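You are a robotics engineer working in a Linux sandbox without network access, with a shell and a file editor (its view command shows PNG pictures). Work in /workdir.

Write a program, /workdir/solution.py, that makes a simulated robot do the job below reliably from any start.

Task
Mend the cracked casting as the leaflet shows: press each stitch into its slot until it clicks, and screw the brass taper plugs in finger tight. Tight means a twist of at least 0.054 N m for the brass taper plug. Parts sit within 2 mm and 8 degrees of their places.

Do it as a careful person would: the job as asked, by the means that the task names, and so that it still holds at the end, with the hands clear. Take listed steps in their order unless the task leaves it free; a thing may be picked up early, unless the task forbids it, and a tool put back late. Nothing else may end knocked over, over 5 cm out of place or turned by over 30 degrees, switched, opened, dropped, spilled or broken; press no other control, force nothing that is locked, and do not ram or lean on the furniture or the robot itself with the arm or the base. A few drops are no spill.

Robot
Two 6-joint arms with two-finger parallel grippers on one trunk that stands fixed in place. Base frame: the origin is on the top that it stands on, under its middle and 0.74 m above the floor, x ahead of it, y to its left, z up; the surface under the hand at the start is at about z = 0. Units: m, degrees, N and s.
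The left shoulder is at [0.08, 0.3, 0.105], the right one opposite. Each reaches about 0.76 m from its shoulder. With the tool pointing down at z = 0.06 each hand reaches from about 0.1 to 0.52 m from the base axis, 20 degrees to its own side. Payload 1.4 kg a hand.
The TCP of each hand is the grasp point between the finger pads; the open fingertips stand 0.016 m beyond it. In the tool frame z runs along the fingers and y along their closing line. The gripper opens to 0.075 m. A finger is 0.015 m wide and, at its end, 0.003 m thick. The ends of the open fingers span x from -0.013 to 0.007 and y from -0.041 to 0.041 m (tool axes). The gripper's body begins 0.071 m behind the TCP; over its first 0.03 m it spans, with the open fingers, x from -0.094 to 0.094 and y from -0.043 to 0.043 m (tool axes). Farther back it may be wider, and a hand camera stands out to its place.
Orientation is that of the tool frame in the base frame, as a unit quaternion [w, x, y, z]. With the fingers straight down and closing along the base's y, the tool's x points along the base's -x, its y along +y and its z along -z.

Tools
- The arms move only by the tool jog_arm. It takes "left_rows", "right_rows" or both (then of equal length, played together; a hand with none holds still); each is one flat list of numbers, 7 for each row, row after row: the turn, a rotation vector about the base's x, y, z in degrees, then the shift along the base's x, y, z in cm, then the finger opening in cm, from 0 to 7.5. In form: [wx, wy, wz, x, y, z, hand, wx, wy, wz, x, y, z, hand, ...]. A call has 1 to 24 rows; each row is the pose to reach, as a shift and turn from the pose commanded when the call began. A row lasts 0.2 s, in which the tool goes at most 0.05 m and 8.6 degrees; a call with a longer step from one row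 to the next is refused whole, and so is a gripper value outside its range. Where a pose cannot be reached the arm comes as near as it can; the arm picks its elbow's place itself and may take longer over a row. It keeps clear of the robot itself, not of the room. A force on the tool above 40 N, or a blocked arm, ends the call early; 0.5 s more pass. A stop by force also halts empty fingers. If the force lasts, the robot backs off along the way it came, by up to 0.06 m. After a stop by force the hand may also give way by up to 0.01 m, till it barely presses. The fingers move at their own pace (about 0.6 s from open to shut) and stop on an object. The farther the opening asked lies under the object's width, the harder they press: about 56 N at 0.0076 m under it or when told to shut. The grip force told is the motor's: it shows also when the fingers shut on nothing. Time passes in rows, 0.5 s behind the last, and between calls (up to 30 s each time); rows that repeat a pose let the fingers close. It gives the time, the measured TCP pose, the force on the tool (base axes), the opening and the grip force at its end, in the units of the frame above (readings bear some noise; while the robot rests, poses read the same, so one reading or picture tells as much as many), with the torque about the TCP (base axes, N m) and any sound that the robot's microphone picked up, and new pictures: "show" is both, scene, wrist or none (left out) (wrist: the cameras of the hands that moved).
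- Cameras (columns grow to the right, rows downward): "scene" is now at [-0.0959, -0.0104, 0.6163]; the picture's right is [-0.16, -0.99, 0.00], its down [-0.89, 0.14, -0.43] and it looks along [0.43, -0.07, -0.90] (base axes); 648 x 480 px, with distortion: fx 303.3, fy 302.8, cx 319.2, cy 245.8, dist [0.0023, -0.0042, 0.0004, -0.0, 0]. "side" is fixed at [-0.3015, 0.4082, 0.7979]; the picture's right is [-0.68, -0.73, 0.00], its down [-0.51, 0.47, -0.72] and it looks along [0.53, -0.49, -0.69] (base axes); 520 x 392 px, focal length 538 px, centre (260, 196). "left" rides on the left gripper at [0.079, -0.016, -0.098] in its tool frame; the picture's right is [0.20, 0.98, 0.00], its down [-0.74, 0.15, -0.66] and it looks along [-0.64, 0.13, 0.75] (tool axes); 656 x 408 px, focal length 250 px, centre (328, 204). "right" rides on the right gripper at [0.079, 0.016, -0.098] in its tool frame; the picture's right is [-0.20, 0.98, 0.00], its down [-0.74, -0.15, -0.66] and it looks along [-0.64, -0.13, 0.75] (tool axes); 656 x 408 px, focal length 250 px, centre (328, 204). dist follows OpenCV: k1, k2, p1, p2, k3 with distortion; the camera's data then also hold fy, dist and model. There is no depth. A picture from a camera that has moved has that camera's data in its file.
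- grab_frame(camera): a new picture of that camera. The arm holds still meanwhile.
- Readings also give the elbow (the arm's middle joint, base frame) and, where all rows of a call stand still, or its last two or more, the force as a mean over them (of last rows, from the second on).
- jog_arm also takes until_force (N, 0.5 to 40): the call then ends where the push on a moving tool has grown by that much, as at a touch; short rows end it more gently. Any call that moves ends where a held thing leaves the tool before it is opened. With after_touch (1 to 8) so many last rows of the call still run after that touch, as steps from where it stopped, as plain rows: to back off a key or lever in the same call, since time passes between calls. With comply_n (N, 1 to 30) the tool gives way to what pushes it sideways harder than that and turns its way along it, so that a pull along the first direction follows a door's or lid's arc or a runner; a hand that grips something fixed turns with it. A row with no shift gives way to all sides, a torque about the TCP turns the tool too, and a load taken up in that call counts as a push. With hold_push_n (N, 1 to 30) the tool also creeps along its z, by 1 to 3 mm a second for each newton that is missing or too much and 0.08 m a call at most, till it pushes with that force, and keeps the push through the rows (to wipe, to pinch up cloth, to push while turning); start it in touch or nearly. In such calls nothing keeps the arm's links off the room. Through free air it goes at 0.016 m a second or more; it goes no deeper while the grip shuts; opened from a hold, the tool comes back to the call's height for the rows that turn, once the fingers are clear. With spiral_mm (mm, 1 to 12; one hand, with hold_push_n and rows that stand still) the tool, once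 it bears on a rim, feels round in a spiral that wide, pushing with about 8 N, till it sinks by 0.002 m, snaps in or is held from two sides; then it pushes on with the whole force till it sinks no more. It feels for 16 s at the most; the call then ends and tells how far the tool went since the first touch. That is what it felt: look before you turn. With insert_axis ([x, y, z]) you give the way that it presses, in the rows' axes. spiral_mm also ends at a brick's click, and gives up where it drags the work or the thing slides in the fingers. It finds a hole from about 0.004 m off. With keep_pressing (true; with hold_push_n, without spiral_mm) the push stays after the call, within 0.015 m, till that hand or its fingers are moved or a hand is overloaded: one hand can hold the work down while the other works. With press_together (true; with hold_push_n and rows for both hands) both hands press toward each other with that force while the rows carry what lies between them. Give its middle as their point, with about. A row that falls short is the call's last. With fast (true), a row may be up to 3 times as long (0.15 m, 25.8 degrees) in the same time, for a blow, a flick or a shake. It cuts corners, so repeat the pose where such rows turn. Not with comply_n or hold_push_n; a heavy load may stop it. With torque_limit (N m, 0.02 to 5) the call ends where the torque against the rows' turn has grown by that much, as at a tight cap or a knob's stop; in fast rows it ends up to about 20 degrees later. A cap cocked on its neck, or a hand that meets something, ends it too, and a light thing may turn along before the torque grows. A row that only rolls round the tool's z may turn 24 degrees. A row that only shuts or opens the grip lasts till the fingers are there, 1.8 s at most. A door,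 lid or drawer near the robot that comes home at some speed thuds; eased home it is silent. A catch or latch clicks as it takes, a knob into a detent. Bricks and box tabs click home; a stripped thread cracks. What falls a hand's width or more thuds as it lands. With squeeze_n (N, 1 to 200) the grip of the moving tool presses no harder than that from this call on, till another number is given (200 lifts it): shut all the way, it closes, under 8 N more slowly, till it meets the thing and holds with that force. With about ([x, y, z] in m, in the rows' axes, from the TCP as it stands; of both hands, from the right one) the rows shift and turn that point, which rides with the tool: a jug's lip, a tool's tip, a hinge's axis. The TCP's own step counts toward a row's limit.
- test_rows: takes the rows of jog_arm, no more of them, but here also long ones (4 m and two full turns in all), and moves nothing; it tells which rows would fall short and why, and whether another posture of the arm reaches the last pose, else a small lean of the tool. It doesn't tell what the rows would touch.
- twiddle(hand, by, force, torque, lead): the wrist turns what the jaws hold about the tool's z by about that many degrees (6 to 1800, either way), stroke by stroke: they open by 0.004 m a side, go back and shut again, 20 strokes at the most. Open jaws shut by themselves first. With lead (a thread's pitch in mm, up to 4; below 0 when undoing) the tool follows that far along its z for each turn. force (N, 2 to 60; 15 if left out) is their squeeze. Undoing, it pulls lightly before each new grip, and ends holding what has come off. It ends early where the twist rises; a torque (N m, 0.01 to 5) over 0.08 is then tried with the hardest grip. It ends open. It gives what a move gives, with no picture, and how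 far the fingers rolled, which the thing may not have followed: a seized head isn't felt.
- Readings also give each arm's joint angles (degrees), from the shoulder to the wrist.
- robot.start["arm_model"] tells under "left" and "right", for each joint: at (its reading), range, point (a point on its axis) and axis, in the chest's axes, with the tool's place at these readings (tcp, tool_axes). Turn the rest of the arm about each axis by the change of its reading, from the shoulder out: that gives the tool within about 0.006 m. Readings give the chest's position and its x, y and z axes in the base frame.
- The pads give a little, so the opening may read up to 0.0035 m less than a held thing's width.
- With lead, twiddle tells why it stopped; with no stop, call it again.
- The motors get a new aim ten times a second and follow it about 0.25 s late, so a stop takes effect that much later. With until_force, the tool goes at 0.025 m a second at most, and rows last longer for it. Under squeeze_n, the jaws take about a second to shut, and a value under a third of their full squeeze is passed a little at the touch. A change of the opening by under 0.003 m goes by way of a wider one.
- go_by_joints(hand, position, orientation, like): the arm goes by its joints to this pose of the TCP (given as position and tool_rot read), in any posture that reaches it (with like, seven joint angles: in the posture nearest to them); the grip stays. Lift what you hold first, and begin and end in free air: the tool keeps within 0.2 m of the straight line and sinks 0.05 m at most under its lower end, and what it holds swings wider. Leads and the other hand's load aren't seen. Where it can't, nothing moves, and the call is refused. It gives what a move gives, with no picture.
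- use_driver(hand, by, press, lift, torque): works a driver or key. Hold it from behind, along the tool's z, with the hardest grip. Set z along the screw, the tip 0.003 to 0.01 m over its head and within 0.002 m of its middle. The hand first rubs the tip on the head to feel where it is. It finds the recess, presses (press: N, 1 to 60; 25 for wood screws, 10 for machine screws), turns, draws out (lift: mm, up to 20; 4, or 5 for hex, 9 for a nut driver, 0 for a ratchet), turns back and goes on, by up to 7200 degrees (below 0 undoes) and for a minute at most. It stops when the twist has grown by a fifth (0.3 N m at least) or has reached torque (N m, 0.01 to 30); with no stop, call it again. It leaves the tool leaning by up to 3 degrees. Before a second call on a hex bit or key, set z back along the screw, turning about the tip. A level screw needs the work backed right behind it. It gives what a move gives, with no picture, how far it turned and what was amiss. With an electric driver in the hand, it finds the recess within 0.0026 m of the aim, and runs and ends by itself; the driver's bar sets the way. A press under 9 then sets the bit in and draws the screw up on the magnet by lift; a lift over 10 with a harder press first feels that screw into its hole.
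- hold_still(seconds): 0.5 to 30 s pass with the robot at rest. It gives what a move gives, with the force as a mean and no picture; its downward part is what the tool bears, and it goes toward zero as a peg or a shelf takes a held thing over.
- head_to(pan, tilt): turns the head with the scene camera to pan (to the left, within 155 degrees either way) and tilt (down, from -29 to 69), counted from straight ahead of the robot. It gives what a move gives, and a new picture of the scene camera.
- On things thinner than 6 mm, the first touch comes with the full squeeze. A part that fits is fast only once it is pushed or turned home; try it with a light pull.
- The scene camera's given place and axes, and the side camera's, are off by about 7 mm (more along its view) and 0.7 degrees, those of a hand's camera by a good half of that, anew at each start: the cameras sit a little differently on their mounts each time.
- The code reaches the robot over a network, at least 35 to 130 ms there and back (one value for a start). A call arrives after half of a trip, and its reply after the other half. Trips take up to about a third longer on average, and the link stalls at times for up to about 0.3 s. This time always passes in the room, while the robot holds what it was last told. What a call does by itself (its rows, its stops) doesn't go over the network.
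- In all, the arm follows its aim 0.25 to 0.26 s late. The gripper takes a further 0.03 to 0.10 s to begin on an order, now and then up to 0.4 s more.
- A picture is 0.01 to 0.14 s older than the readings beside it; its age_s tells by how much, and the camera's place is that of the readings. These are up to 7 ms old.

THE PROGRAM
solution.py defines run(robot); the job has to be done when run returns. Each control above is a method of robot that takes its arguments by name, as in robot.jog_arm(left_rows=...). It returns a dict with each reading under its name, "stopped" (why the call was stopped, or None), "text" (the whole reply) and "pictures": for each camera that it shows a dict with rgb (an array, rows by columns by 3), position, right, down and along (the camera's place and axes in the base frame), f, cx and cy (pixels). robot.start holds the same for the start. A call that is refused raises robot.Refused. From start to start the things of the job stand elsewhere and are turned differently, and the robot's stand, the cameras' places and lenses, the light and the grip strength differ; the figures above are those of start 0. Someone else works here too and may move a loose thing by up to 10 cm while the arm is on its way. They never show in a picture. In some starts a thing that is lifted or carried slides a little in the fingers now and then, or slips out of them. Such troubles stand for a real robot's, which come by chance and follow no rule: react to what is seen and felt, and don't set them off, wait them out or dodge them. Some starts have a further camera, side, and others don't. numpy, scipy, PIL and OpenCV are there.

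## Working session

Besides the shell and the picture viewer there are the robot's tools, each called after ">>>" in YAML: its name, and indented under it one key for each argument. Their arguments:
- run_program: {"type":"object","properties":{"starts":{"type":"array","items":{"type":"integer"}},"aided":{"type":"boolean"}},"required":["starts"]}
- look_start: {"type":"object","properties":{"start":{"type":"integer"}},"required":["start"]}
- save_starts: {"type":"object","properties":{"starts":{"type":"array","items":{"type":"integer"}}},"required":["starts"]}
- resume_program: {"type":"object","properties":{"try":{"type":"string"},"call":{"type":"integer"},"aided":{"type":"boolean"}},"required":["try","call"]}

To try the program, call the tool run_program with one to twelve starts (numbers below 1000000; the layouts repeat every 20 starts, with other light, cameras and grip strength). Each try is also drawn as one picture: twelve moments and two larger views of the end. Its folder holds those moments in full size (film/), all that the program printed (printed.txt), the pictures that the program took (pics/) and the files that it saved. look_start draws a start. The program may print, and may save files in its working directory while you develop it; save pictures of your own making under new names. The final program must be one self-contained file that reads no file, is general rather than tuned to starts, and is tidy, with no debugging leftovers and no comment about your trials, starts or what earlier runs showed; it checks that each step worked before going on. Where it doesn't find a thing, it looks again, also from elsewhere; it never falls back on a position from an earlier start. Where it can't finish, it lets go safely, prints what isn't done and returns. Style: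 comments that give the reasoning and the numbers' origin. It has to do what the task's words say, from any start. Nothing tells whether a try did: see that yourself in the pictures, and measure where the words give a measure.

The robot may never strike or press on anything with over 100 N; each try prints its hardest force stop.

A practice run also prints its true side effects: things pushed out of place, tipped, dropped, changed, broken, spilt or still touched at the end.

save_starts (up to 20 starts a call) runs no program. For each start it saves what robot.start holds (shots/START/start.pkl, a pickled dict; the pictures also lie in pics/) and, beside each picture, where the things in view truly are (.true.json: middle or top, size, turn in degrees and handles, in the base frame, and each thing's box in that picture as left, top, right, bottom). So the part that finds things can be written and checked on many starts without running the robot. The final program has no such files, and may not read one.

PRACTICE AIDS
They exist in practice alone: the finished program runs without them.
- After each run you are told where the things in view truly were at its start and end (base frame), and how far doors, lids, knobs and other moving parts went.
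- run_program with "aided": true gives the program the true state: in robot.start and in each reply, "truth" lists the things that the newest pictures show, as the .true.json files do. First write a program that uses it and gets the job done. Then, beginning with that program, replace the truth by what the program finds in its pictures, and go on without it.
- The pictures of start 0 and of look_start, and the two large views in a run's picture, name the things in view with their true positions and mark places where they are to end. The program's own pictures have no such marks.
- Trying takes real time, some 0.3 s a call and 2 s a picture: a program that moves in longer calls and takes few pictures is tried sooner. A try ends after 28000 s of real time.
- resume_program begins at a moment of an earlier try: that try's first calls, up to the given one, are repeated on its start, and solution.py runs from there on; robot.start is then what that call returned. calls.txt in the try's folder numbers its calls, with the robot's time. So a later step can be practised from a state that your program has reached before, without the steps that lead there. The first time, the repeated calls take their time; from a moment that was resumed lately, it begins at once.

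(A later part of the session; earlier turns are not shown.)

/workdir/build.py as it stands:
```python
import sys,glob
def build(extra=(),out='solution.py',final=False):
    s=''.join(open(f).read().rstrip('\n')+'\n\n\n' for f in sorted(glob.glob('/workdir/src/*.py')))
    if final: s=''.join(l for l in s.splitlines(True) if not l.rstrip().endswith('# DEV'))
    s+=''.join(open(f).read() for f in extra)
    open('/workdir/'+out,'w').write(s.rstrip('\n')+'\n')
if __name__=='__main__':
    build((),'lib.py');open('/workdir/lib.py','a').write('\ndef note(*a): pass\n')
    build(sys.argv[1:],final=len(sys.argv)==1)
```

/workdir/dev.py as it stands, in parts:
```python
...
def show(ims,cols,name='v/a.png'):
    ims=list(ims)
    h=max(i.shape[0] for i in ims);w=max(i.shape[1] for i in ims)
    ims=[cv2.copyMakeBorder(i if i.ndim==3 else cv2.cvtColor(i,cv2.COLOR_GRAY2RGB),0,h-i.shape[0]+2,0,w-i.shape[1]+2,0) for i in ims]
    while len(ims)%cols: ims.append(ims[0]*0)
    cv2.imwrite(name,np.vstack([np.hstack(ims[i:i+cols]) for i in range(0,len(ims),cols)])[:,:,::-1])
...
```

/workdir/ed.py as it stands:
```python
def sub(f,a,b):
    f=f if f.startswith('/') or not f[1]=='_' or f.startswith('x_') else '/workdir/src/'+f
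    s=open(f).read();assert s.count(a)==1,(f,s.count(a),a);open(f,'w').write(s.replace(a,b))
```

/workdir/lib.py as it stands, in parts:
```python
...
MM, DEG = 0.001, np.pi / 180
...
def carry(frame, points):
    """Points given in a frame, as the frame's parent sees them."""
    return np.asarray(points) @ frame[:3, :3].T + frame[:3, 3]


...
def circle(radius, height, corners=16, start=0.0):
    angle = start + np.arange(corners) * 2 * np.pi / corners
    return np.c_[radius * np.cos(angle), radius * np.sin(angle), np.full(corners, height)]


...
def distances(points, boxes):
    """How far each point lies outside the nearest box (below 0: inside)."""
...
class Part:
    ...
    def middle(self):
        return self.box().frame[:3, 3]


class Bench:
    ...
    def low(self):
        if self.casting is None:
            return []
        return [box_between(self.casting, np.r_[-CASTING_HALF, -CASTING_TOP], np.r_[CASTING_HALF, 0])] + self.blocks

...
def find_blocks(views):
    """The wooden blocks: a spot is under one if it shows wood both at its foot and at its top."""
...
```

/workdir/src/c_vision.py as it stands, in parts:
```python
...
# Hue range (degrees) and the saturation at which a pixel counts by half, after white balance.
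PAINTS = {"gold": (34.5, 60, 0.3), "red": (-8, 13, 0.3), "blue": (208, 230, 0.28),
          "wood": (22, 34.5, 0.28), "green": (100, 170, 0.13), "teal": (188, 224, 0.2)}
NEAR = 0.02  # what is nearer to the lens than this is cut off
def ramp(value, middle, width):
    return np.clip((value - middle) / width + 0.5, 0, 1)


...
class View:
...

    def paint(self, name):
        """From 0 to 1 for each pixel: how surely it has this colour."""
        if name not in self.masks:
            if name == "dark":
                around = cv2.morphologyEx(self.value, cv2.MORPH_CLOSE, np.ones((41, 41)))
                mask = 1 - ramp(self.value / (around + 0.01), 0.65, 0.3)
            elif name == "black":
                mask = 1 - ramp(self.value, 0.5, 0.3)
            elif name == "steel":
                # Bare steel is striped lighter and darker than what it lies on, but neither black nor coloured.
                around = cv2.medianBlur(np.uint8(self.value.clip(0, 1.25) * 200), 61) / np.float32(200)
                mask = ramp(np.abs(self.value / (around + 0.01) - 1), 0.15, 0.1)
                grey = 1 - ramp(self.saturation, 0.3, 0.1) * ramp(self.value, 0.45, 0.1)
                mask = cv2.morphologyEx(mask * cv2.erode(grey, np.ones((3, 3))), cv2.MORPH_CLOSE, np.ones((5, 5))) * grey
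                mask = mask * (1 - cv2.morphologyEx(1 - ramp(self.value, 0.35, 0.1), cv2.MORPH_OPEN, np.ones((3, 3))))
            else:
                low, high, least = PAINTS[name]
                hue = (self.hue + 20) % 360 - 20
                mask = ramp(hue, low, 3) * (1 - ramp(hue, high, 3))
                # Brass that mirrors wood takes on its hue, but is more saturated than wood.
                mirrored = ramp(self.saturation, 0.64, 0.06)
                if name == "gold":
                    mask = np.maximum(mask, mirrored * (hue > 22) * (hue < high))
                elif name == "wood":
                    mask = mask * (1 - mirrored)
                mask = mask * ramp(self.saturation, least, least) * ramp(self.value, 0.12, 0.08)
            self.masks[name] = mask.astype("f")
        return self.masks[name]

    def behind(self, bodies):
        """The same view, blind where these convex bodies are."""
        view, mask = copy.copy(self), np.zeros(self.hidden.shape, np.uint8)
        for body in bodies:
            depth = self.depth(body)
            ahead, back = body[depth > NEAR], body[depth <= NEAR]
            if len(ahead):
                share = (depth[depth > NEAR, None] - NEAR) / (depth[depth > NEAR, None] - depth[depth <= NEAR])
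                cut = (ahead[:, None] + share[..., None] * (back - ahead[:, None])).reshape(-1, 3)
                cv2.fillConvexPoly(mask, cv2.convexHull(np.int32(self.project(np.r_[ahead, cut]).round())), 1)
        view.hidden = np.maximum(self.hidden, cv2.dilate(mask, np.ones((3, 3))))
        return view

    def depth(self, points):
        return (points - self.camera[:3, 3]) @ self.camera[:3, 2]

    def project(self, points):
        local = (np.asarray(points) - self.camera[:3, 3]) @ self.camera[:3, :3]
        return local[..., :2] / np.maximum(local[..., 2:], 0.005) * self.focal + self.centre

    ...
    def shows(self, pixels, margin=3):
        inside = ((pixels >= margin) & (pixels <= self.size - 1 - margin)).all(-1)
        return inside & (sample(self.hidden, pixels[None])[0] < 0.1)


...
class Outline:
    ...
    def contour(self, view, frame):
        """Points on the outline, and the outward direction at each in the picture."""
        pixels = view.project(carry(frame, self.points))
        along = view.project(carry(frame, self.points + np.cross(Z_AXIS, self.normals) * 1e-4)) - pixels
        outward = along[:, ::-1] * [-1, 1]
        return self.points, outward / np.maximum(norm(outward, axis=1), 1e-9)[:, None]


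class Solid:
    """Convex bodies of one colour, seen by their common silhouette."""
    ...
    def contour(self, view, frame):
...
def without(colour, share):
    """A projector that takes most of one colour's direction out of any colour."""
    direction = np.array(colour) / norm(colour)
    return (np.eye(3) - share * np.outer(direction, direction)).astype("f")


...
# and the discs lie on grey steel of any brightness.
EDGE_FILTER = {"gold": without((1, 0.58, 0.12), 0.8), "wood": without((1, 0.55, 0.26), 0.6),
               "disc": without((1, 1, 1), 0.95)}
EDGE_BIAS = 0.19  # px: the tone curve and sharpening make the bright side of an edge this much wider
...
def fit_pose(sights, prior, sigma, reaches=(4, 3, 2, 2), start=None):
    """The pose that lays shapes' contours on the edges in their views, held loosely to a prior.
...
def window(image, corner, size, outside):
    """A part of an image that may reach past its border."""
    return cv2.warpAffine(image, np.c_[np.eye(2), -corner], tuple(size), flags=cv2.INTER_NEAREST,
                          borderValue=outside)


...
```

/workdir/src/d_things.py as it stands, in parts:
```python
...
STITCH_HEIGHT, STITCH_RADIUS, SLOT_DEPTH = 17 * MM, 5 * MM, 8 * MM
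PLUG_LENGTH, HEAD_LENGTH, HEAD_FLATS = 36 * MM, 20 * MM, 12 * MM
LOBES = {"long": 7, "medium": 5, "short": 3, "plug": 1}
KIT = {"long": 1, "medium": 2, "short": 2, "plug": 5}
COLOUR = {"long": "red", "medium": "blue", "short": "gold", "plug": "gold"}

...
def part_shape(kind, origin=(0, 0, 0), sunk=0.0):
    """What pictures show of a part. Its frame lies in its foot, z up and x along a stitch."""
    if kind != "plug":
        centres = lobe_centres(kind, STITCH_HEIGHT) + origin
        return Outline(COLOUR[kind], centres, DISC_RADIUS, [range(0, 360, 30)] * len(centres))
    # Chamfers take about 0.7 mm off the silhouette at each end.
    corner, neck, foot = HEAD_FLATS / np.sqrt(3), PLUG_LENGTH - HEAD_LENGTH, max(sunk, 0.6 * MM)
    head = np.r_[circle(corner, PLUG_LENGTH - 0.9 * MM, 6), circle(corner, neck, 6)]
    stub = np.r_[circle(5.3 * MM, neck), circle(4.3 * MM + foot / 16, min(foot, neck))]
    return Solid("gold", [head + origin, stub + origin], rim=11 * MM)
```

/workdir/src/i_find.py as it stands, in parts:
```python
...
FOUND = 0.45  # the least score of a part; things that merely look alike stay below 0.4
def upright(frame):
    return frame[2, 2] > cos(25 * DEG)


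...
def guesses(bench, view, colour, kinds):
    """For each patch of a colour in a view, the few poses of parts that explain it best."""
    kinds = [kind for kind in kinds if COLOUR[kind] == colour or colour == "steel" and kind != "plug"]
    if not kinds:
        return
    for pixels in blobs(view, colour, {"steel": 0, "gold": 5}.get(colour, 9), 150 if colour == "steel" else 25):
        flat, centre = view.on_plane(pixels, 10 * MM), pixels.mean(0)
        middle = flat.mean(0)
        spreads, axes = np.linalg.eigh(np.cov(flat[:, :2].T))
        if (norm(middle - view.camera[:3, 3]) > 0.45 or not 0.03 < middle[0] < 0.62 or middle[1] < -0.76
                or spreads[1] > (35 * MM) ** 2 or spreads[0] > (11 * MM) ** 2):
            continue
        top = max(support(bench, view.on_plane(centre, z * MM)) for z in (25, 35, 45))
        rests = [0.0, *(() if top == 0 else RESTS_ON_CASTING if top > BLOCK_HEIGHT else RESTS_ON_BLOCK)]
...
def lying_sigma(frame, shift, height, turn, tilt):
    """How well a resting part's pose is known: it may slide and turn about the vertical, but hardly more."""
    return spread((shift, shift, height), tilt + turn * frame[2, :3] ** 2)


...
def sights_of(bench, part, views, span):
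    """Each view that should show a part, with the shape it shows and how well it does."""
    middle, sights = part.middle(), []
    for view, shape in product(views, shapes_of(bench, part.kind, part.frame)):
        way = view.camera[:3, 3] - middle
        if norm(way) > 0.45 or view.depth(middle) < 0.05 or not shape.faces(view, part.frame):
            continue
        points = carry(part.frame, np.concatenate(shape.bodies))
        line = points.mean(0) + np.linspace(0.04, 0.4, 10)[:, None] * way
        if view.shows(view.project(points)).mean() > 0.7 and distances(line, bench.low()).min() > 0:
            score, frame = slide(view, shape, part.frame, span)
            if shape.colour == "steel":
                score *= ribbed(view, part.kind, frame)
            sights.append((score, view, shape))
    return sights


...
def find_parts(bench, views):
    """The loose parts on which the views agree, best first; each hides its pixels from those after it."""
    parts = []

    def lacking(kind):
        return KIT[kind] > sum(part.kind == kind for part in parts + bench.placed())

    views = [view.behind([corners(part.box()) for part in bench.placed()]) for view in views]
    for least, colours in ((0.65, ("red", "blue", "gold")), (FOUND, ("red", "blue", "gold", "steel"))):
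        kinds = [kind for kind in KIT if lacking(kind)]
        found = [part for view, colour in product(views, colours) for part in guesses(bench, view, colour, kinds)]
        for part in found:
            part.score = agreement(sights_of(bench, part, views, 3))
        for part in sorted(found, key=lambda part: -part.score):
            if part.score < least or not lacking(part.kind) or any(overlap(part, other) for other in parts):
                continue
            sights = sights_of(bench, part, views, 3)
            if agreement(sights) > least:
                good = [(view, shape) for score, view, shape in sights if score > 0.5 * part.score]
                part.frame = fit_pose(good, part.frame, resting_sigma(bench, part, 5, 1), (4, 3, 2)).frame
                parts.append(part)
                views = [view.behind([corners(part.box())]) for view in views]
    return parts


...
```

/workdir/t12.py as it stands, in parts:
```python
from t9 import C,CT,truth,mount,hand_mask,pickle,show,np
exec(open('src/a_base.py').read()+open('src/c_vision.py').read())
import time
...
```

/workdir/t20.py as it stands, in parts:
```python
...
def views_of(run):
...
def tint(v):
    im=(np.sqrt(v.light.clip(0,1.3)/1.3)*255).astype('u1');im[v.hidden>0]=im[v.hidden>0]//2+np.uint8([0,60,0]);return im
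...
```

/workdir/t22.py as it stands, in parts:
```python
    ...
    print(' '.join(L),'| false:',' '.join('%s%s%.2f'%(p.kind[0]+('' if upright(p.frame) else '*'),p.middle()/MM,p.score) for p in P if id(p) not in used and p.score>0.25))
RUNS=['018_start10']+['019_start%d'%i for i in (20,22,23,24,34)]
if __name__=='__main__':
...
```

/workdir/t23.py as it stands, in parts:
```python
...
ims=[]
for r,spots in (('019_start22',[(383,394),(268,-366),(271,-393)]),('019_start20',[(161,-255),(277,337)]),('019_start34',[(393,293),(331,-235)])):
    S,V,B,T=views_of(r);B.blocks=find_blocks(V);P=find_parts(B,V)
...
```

View /workdir/v/a.png

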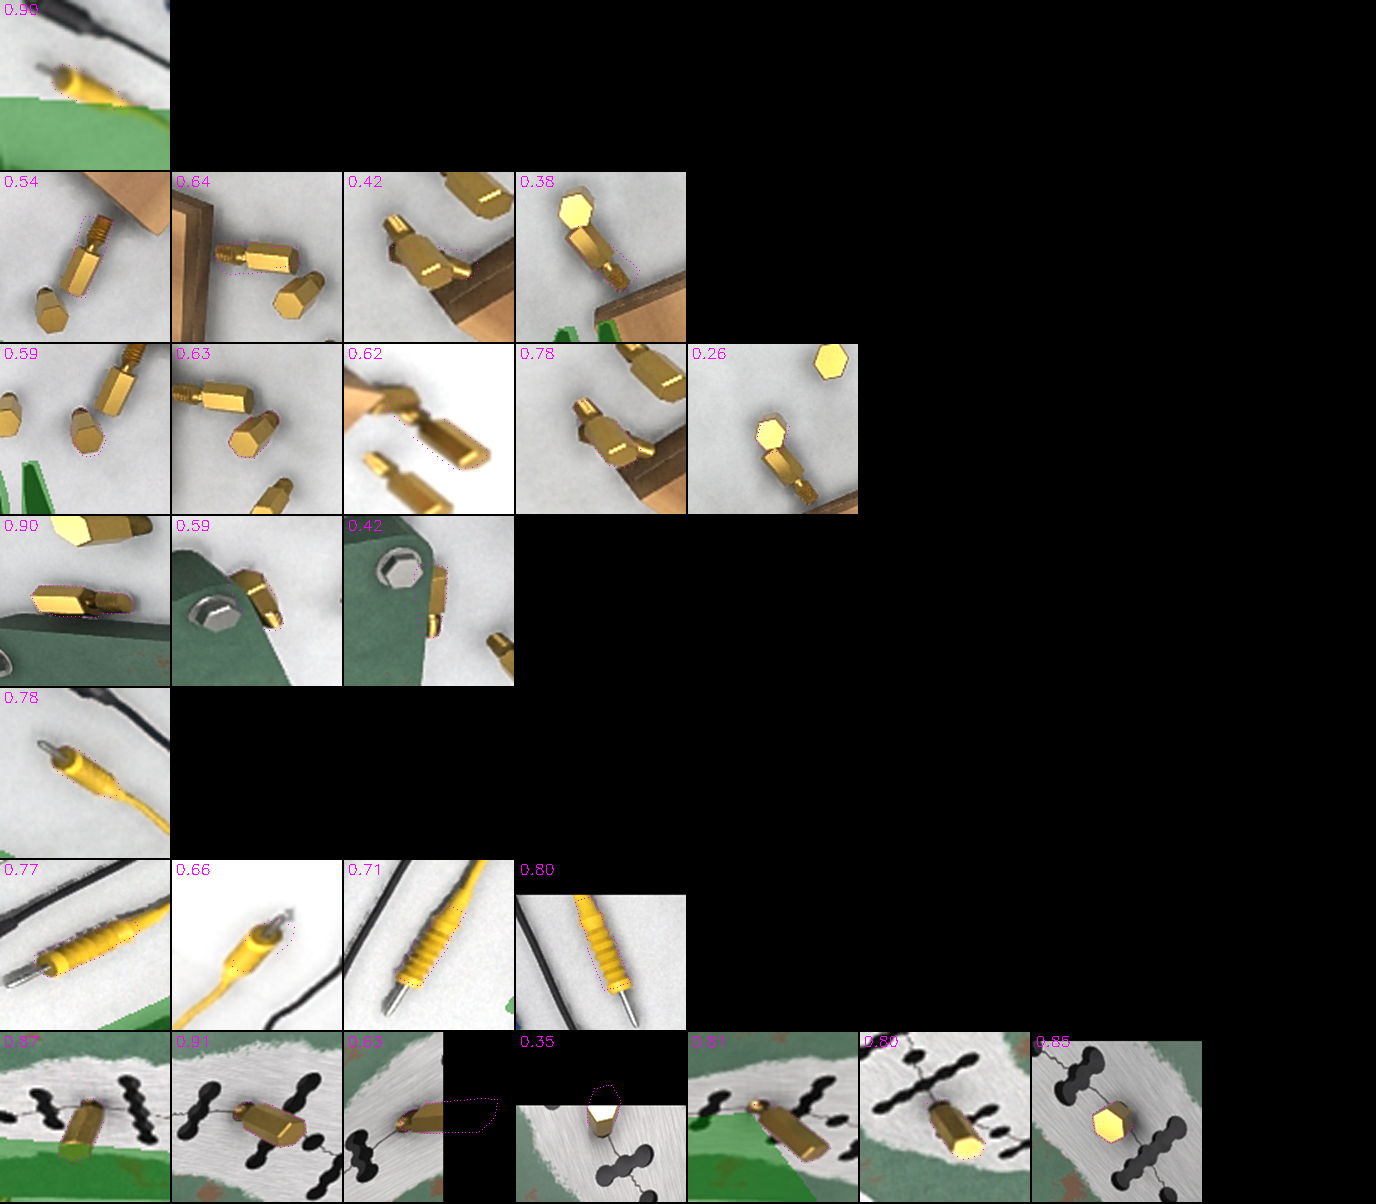

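```bash
cd /workdir && python3 - <<'E'
from ed import sub
s=open('src/c_vision.py').read()
a=s.index('    def paint(self, name):');b=s.index('    def behind(self')
s=s[:a]+'''    def paint(self, name):
        """From 0 to 1 for each pixel: how surely it has this colour."""
        if name not in self.masks:
            special = {"dark": self.dark, "black": self.black, "steel": self.steel, "brass": self.brass, "wood": self.wood}
            self.masks[name] = (special[name]() if name in special else self.coloured(*PAINTS[name])).astype("f")
        return self.masks[name]

    def coloured(self, low, high, least):
        hue = (self.hue + 20) % 360 - 20
        return (ramp(hue, low, 3) * (1 - ramp(hue, high, 3)) * ramp(self.saturation, least, least)
                * ramp(self.value, 0.12, 0.08))

    def dark(self):
        around = cv2.morphologyEx(self.value, cv2.MORPH_CLOSE, np.ones((41, 41)))
        return 1 - ramp(self.value / (around + 0.01), 0.65, 0.3)

    def black(self):
        return 1 - ramp(self.value, 0.5, 0.3)

    def wood(self):
        return self.paint("brown") * (1 - ramp(self.saturation, 0.64, 0.06))

    def brass(self):
        """Brass that mirrors wood takes on its hue, but more saturated; yellow plastic is bright as well."""
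        vivid = ramp(self.saturation, 0.64, 0.06)
        plastic = ramp(self.saturation, 0.62, 0.06) * ramp(self.value, 0.85, 0.1) * ramp(self.hue, 42, 2)
        return np.maximum(self.paint("yellow"), self.paint("brown") * vivid) * (1 - plastic)

    def steel(self):
        """Bare steel is striped lighter and darker than what it lies on, but neither black nor coloured."""
        around = cv2.medianBlur(np.uint8(self.value.clip(0, 1.25) * 200), 61) / np.float32(200)
        grey = 1 - ramp(self.saturation, 0.3, 0.1) * ramp(self.value, 0.45, 0.1)
        mask = ramp(np.abs(self.value / (around + 0.01) - 1), 0.15, 0.1) * cv2.erode(grey, np.ones((3, 3)))
        black = cv2.morphologyEx(1 - ramp(self.value, 0.35, 0.1), cv2.MORPH_OPEN, np.ones((3, 3)))
        return cv2.morphologyEx(mask, cv2.MORPH_CLOSE, np.ones((5, 5))) * grey * (1 - black)

'''+s[b:]
s=s.replace('PAINTS = {"gold":','PAINTS = {"yellow":').replace('"wood": (22, 34.5','"brown": (22, 34.5')
s=s.replace('EDGE_FILTER = {"gold": without((1, 0.58, 0.12), 0.8), "wood": without((1, 0.55, 0.26), 0.6),\n               "disc": without((1, 1, 1), 0.95)}','EDGE_FILTER = {"brass": without((1, 0.58, 0.12), 0.8), "disc": without((1, 1, 1), 0.95)}')
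open('src/c_vision.py','w').write(s)
sub('d_things.py','"short": "gold", "plug": "gold"','"short": "yellow", "plug": "brass"')
s=open('src/d_things.py').read()
s=s[:s.index('    # Chamfers take')]+'''    # A hex head, a thin neck and a tapered thread; chamfers take about 0.7 mm off each end.
    corner, neck = HEAD_FLATS / np.sqrt(3), PLUG_LENGTH - HEAD_LENGTH
    foot = np.clip(sunk, 0.6 * MM, THREAD_LENGTH - 0.1 * MM)
    bodies = [np.r_[circle(corner, PLUG_LENGTH - 0.9 * MM, 6), circle(corner, neck, 6)],
              np.r_[circle(3 * MM, neck), circle(3 * MM, THREAD_LENGTH)],
              np.r_[circle(5.1 * MM, THREAD_LENGTH), circle(4.3 * MM + foot / 15, foot)]]
    return Solid("brass", [body + origin for body in bodies], rim=5 * MM)
'''
s=s.replace('PLUG_LENGTH, HEAD_LENGTH, HEAD_FLATS = 36 * MM, 20 * MM, 12 * MM','PLUG_LENGTH, THREAD_LENGTH, HEAD_LENGTH, HEAD_FLATS = 36 * MM, 12 * MM, 20 * MM, 12 * MM')
open('src/d_things.py','w').write(s)
s=open('src/i_find.py').read()
s=s.replace('{"steel": 0, "gold": 5}','{"steel": 0, "brass": 2, "yellow": 5}').replace('((0.65, ("red", "blue", "gold")), (FOUND, ("red", "blue", "gold", "steel")))','((0.65, [*COLOUR.values()]), (FOUND, [*COLOUR.values(), "steel"]))')
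open('src/i_find.py','w').write(s)
sub('i_find.py','''        line = points.mean(0) + np.linspace(0.04, 0.4, 10)[:, None] * way
        if view.shows(view.project(points)).mean() > 0.7 and distances(line, bench.low()).min() > 0:
''','''        points = points[::5]
        lines = points + np.linspace(0.03, 0.3, 10)[:, None, None] * way
        unblocked = (distances(lines.reshape(-1, 3), bench.low()) > 0).reshape(10, -1).all(0)
        if (view.shows(view.project(points)) & unblocked).mean() > 0.7:
''')
sub('i_find.py','''        points = carry(part.frame, np.concatenate(shape.bodies))
        points = points[::5]
''','''        points = carry(part.frame, np.concatenate(shape.bodies)[::5])
''')
E
python3 build.py; (python3 t22.py 20 all > v/o1.txt &  python3 t22.py 12 > v/o2.txt; wait); cat v/o1.txt v/o2.txt
cat > t24.py <<'E'
from t22 import *
ims=[]
for r in ('018_start10','019_start34','019_start22'):
    S,V,B,T=views_of(r);B.blocks=find_blocks(V);P=find_parts(B,V)
    for p in P:
      if p.kind=='plug' and not upright(p.frame):
        for sc,v,sh in sorted(sights_of(B,p,V,3),key=lambda s:s[1].depth(p.middle()))[:2]:
            f=fit_pose([(v,sh)],p.frame,lying_sigma(p.frame,5,2,10,0.5));q=v.project(p.middle());k=int(0.027*250/v.depth(p.middle()))
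            im=cv2.resize(window(tint(v),np.floor(q-k),(2*k,2*k),0),(300,300),interpolation=cv2.INTER_CUBIC)
            pts,_=sh.contour(v,f.frame)
            for x in (v.project(carry(f.frame,pts))-np.floor(q-k)+.5)*300/(2*k)-.5: cv2.circle(im,tuple(np.int32(x.round())),1,(255,0,255),-1)
            cv2.putText(im,'%.2f %d/%d z%.1f'%(sc,f.matched,f.in_sight,f.frame[2,3]/MM),(3,14),0,0.5,(255,0,255),1);ims.append(im)
show(ims,4)
E
python3 t24.py
```

```text
018_start10 13s 2 l0.80 m0.81 b0.78 m*0.75 b*0.77 s0.83 b0.82 s0.89 b*0.79 b0.76 | false: s*[  86. -380.    3.]0.42 s*[  88. -217.    5.]0.34 p*[288. 340.   4.]0.28
019_start20 11s 2 l0.80 b0.81 m0.84 b0.83 m0.81 b0.82 s0.81 b*0.66 s0.75 b0.83 | false: s*[ 85. 216.   5.]0.28 p*[277. 337.   7.]0.28 s*[120. 273.   8.]0.28 s*[  93. -230.    5.]0.26
019_start22 10s 2 l0.64 b0.82 m0.85 b0.73 m0.80 b*0.76 s0.83 b0.84 s0.80 b0.73 | false: s*[ 363. -199.   26.]0.38 p*[383. 394.   6.]0.36 s*[ 400. -245.   28.]0.28
019_start23 11s 2 l0.83 b0.80 m0.74 b0.83 m0.84 b0.80 s0.84 b0.80 s0.82 b0.80 | false: s*[  83. -217.   10.]0.50
019_start24 11s 2 l0.82 b0.82 m0.81 b0.74 m0.81 b0.81 s0.86 b0.85 s0.82 b0.82 | false: p*[291. 303.   6.]0.32 s*[130. 220.   9.]0.25
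019_start34 11s 2 l0.81 b0.82 m0.80 b0.83 m0.77 b0.75 s0.83 b*0.77 s0.82 b*0.72 | false: s*[403. 385.   5.]0.54 m*[ 343. -133.   32.]0.26
018_start10 4s 2 l0.71 m0.77 b0.73 m*0.73 b*0.70 s0.81 b0.80 s0.86 b*0.77 b0.74 | false: 
019_start20 5s 2 l0.81 b0.79 m0.58 b0.80 m0.78 b0.63 s0.81 b*0.64 s0.83 b0.83 | false: 
019_start22 4s 2 l0.57 b0.75 m0.81 b0.69 m0.82 b*0.74 s0.81 b0.74 s0.76 b0.72 | false: 
019_start23 3s 2 l0.83 b0.74 m0.79 b0.79 m0.80 b0.79 s0.84 b0.80 s0.82 b0.77 | false: 
019_start24 3s 2 l0.81 b0.78 m0.81 b0.60 m0.76 b0.79 BAD(short t0/0 z-4)s0.80 b0.72 s0.82 b0.76 | false: 
019_start34 2s 2 l0.80 b0.79 m0.81 b0.76 m0.75 b0.70 BAD(short t0/0 z-3)s0.74 b*0.77 s0.79 b*0.69 | false: 
```

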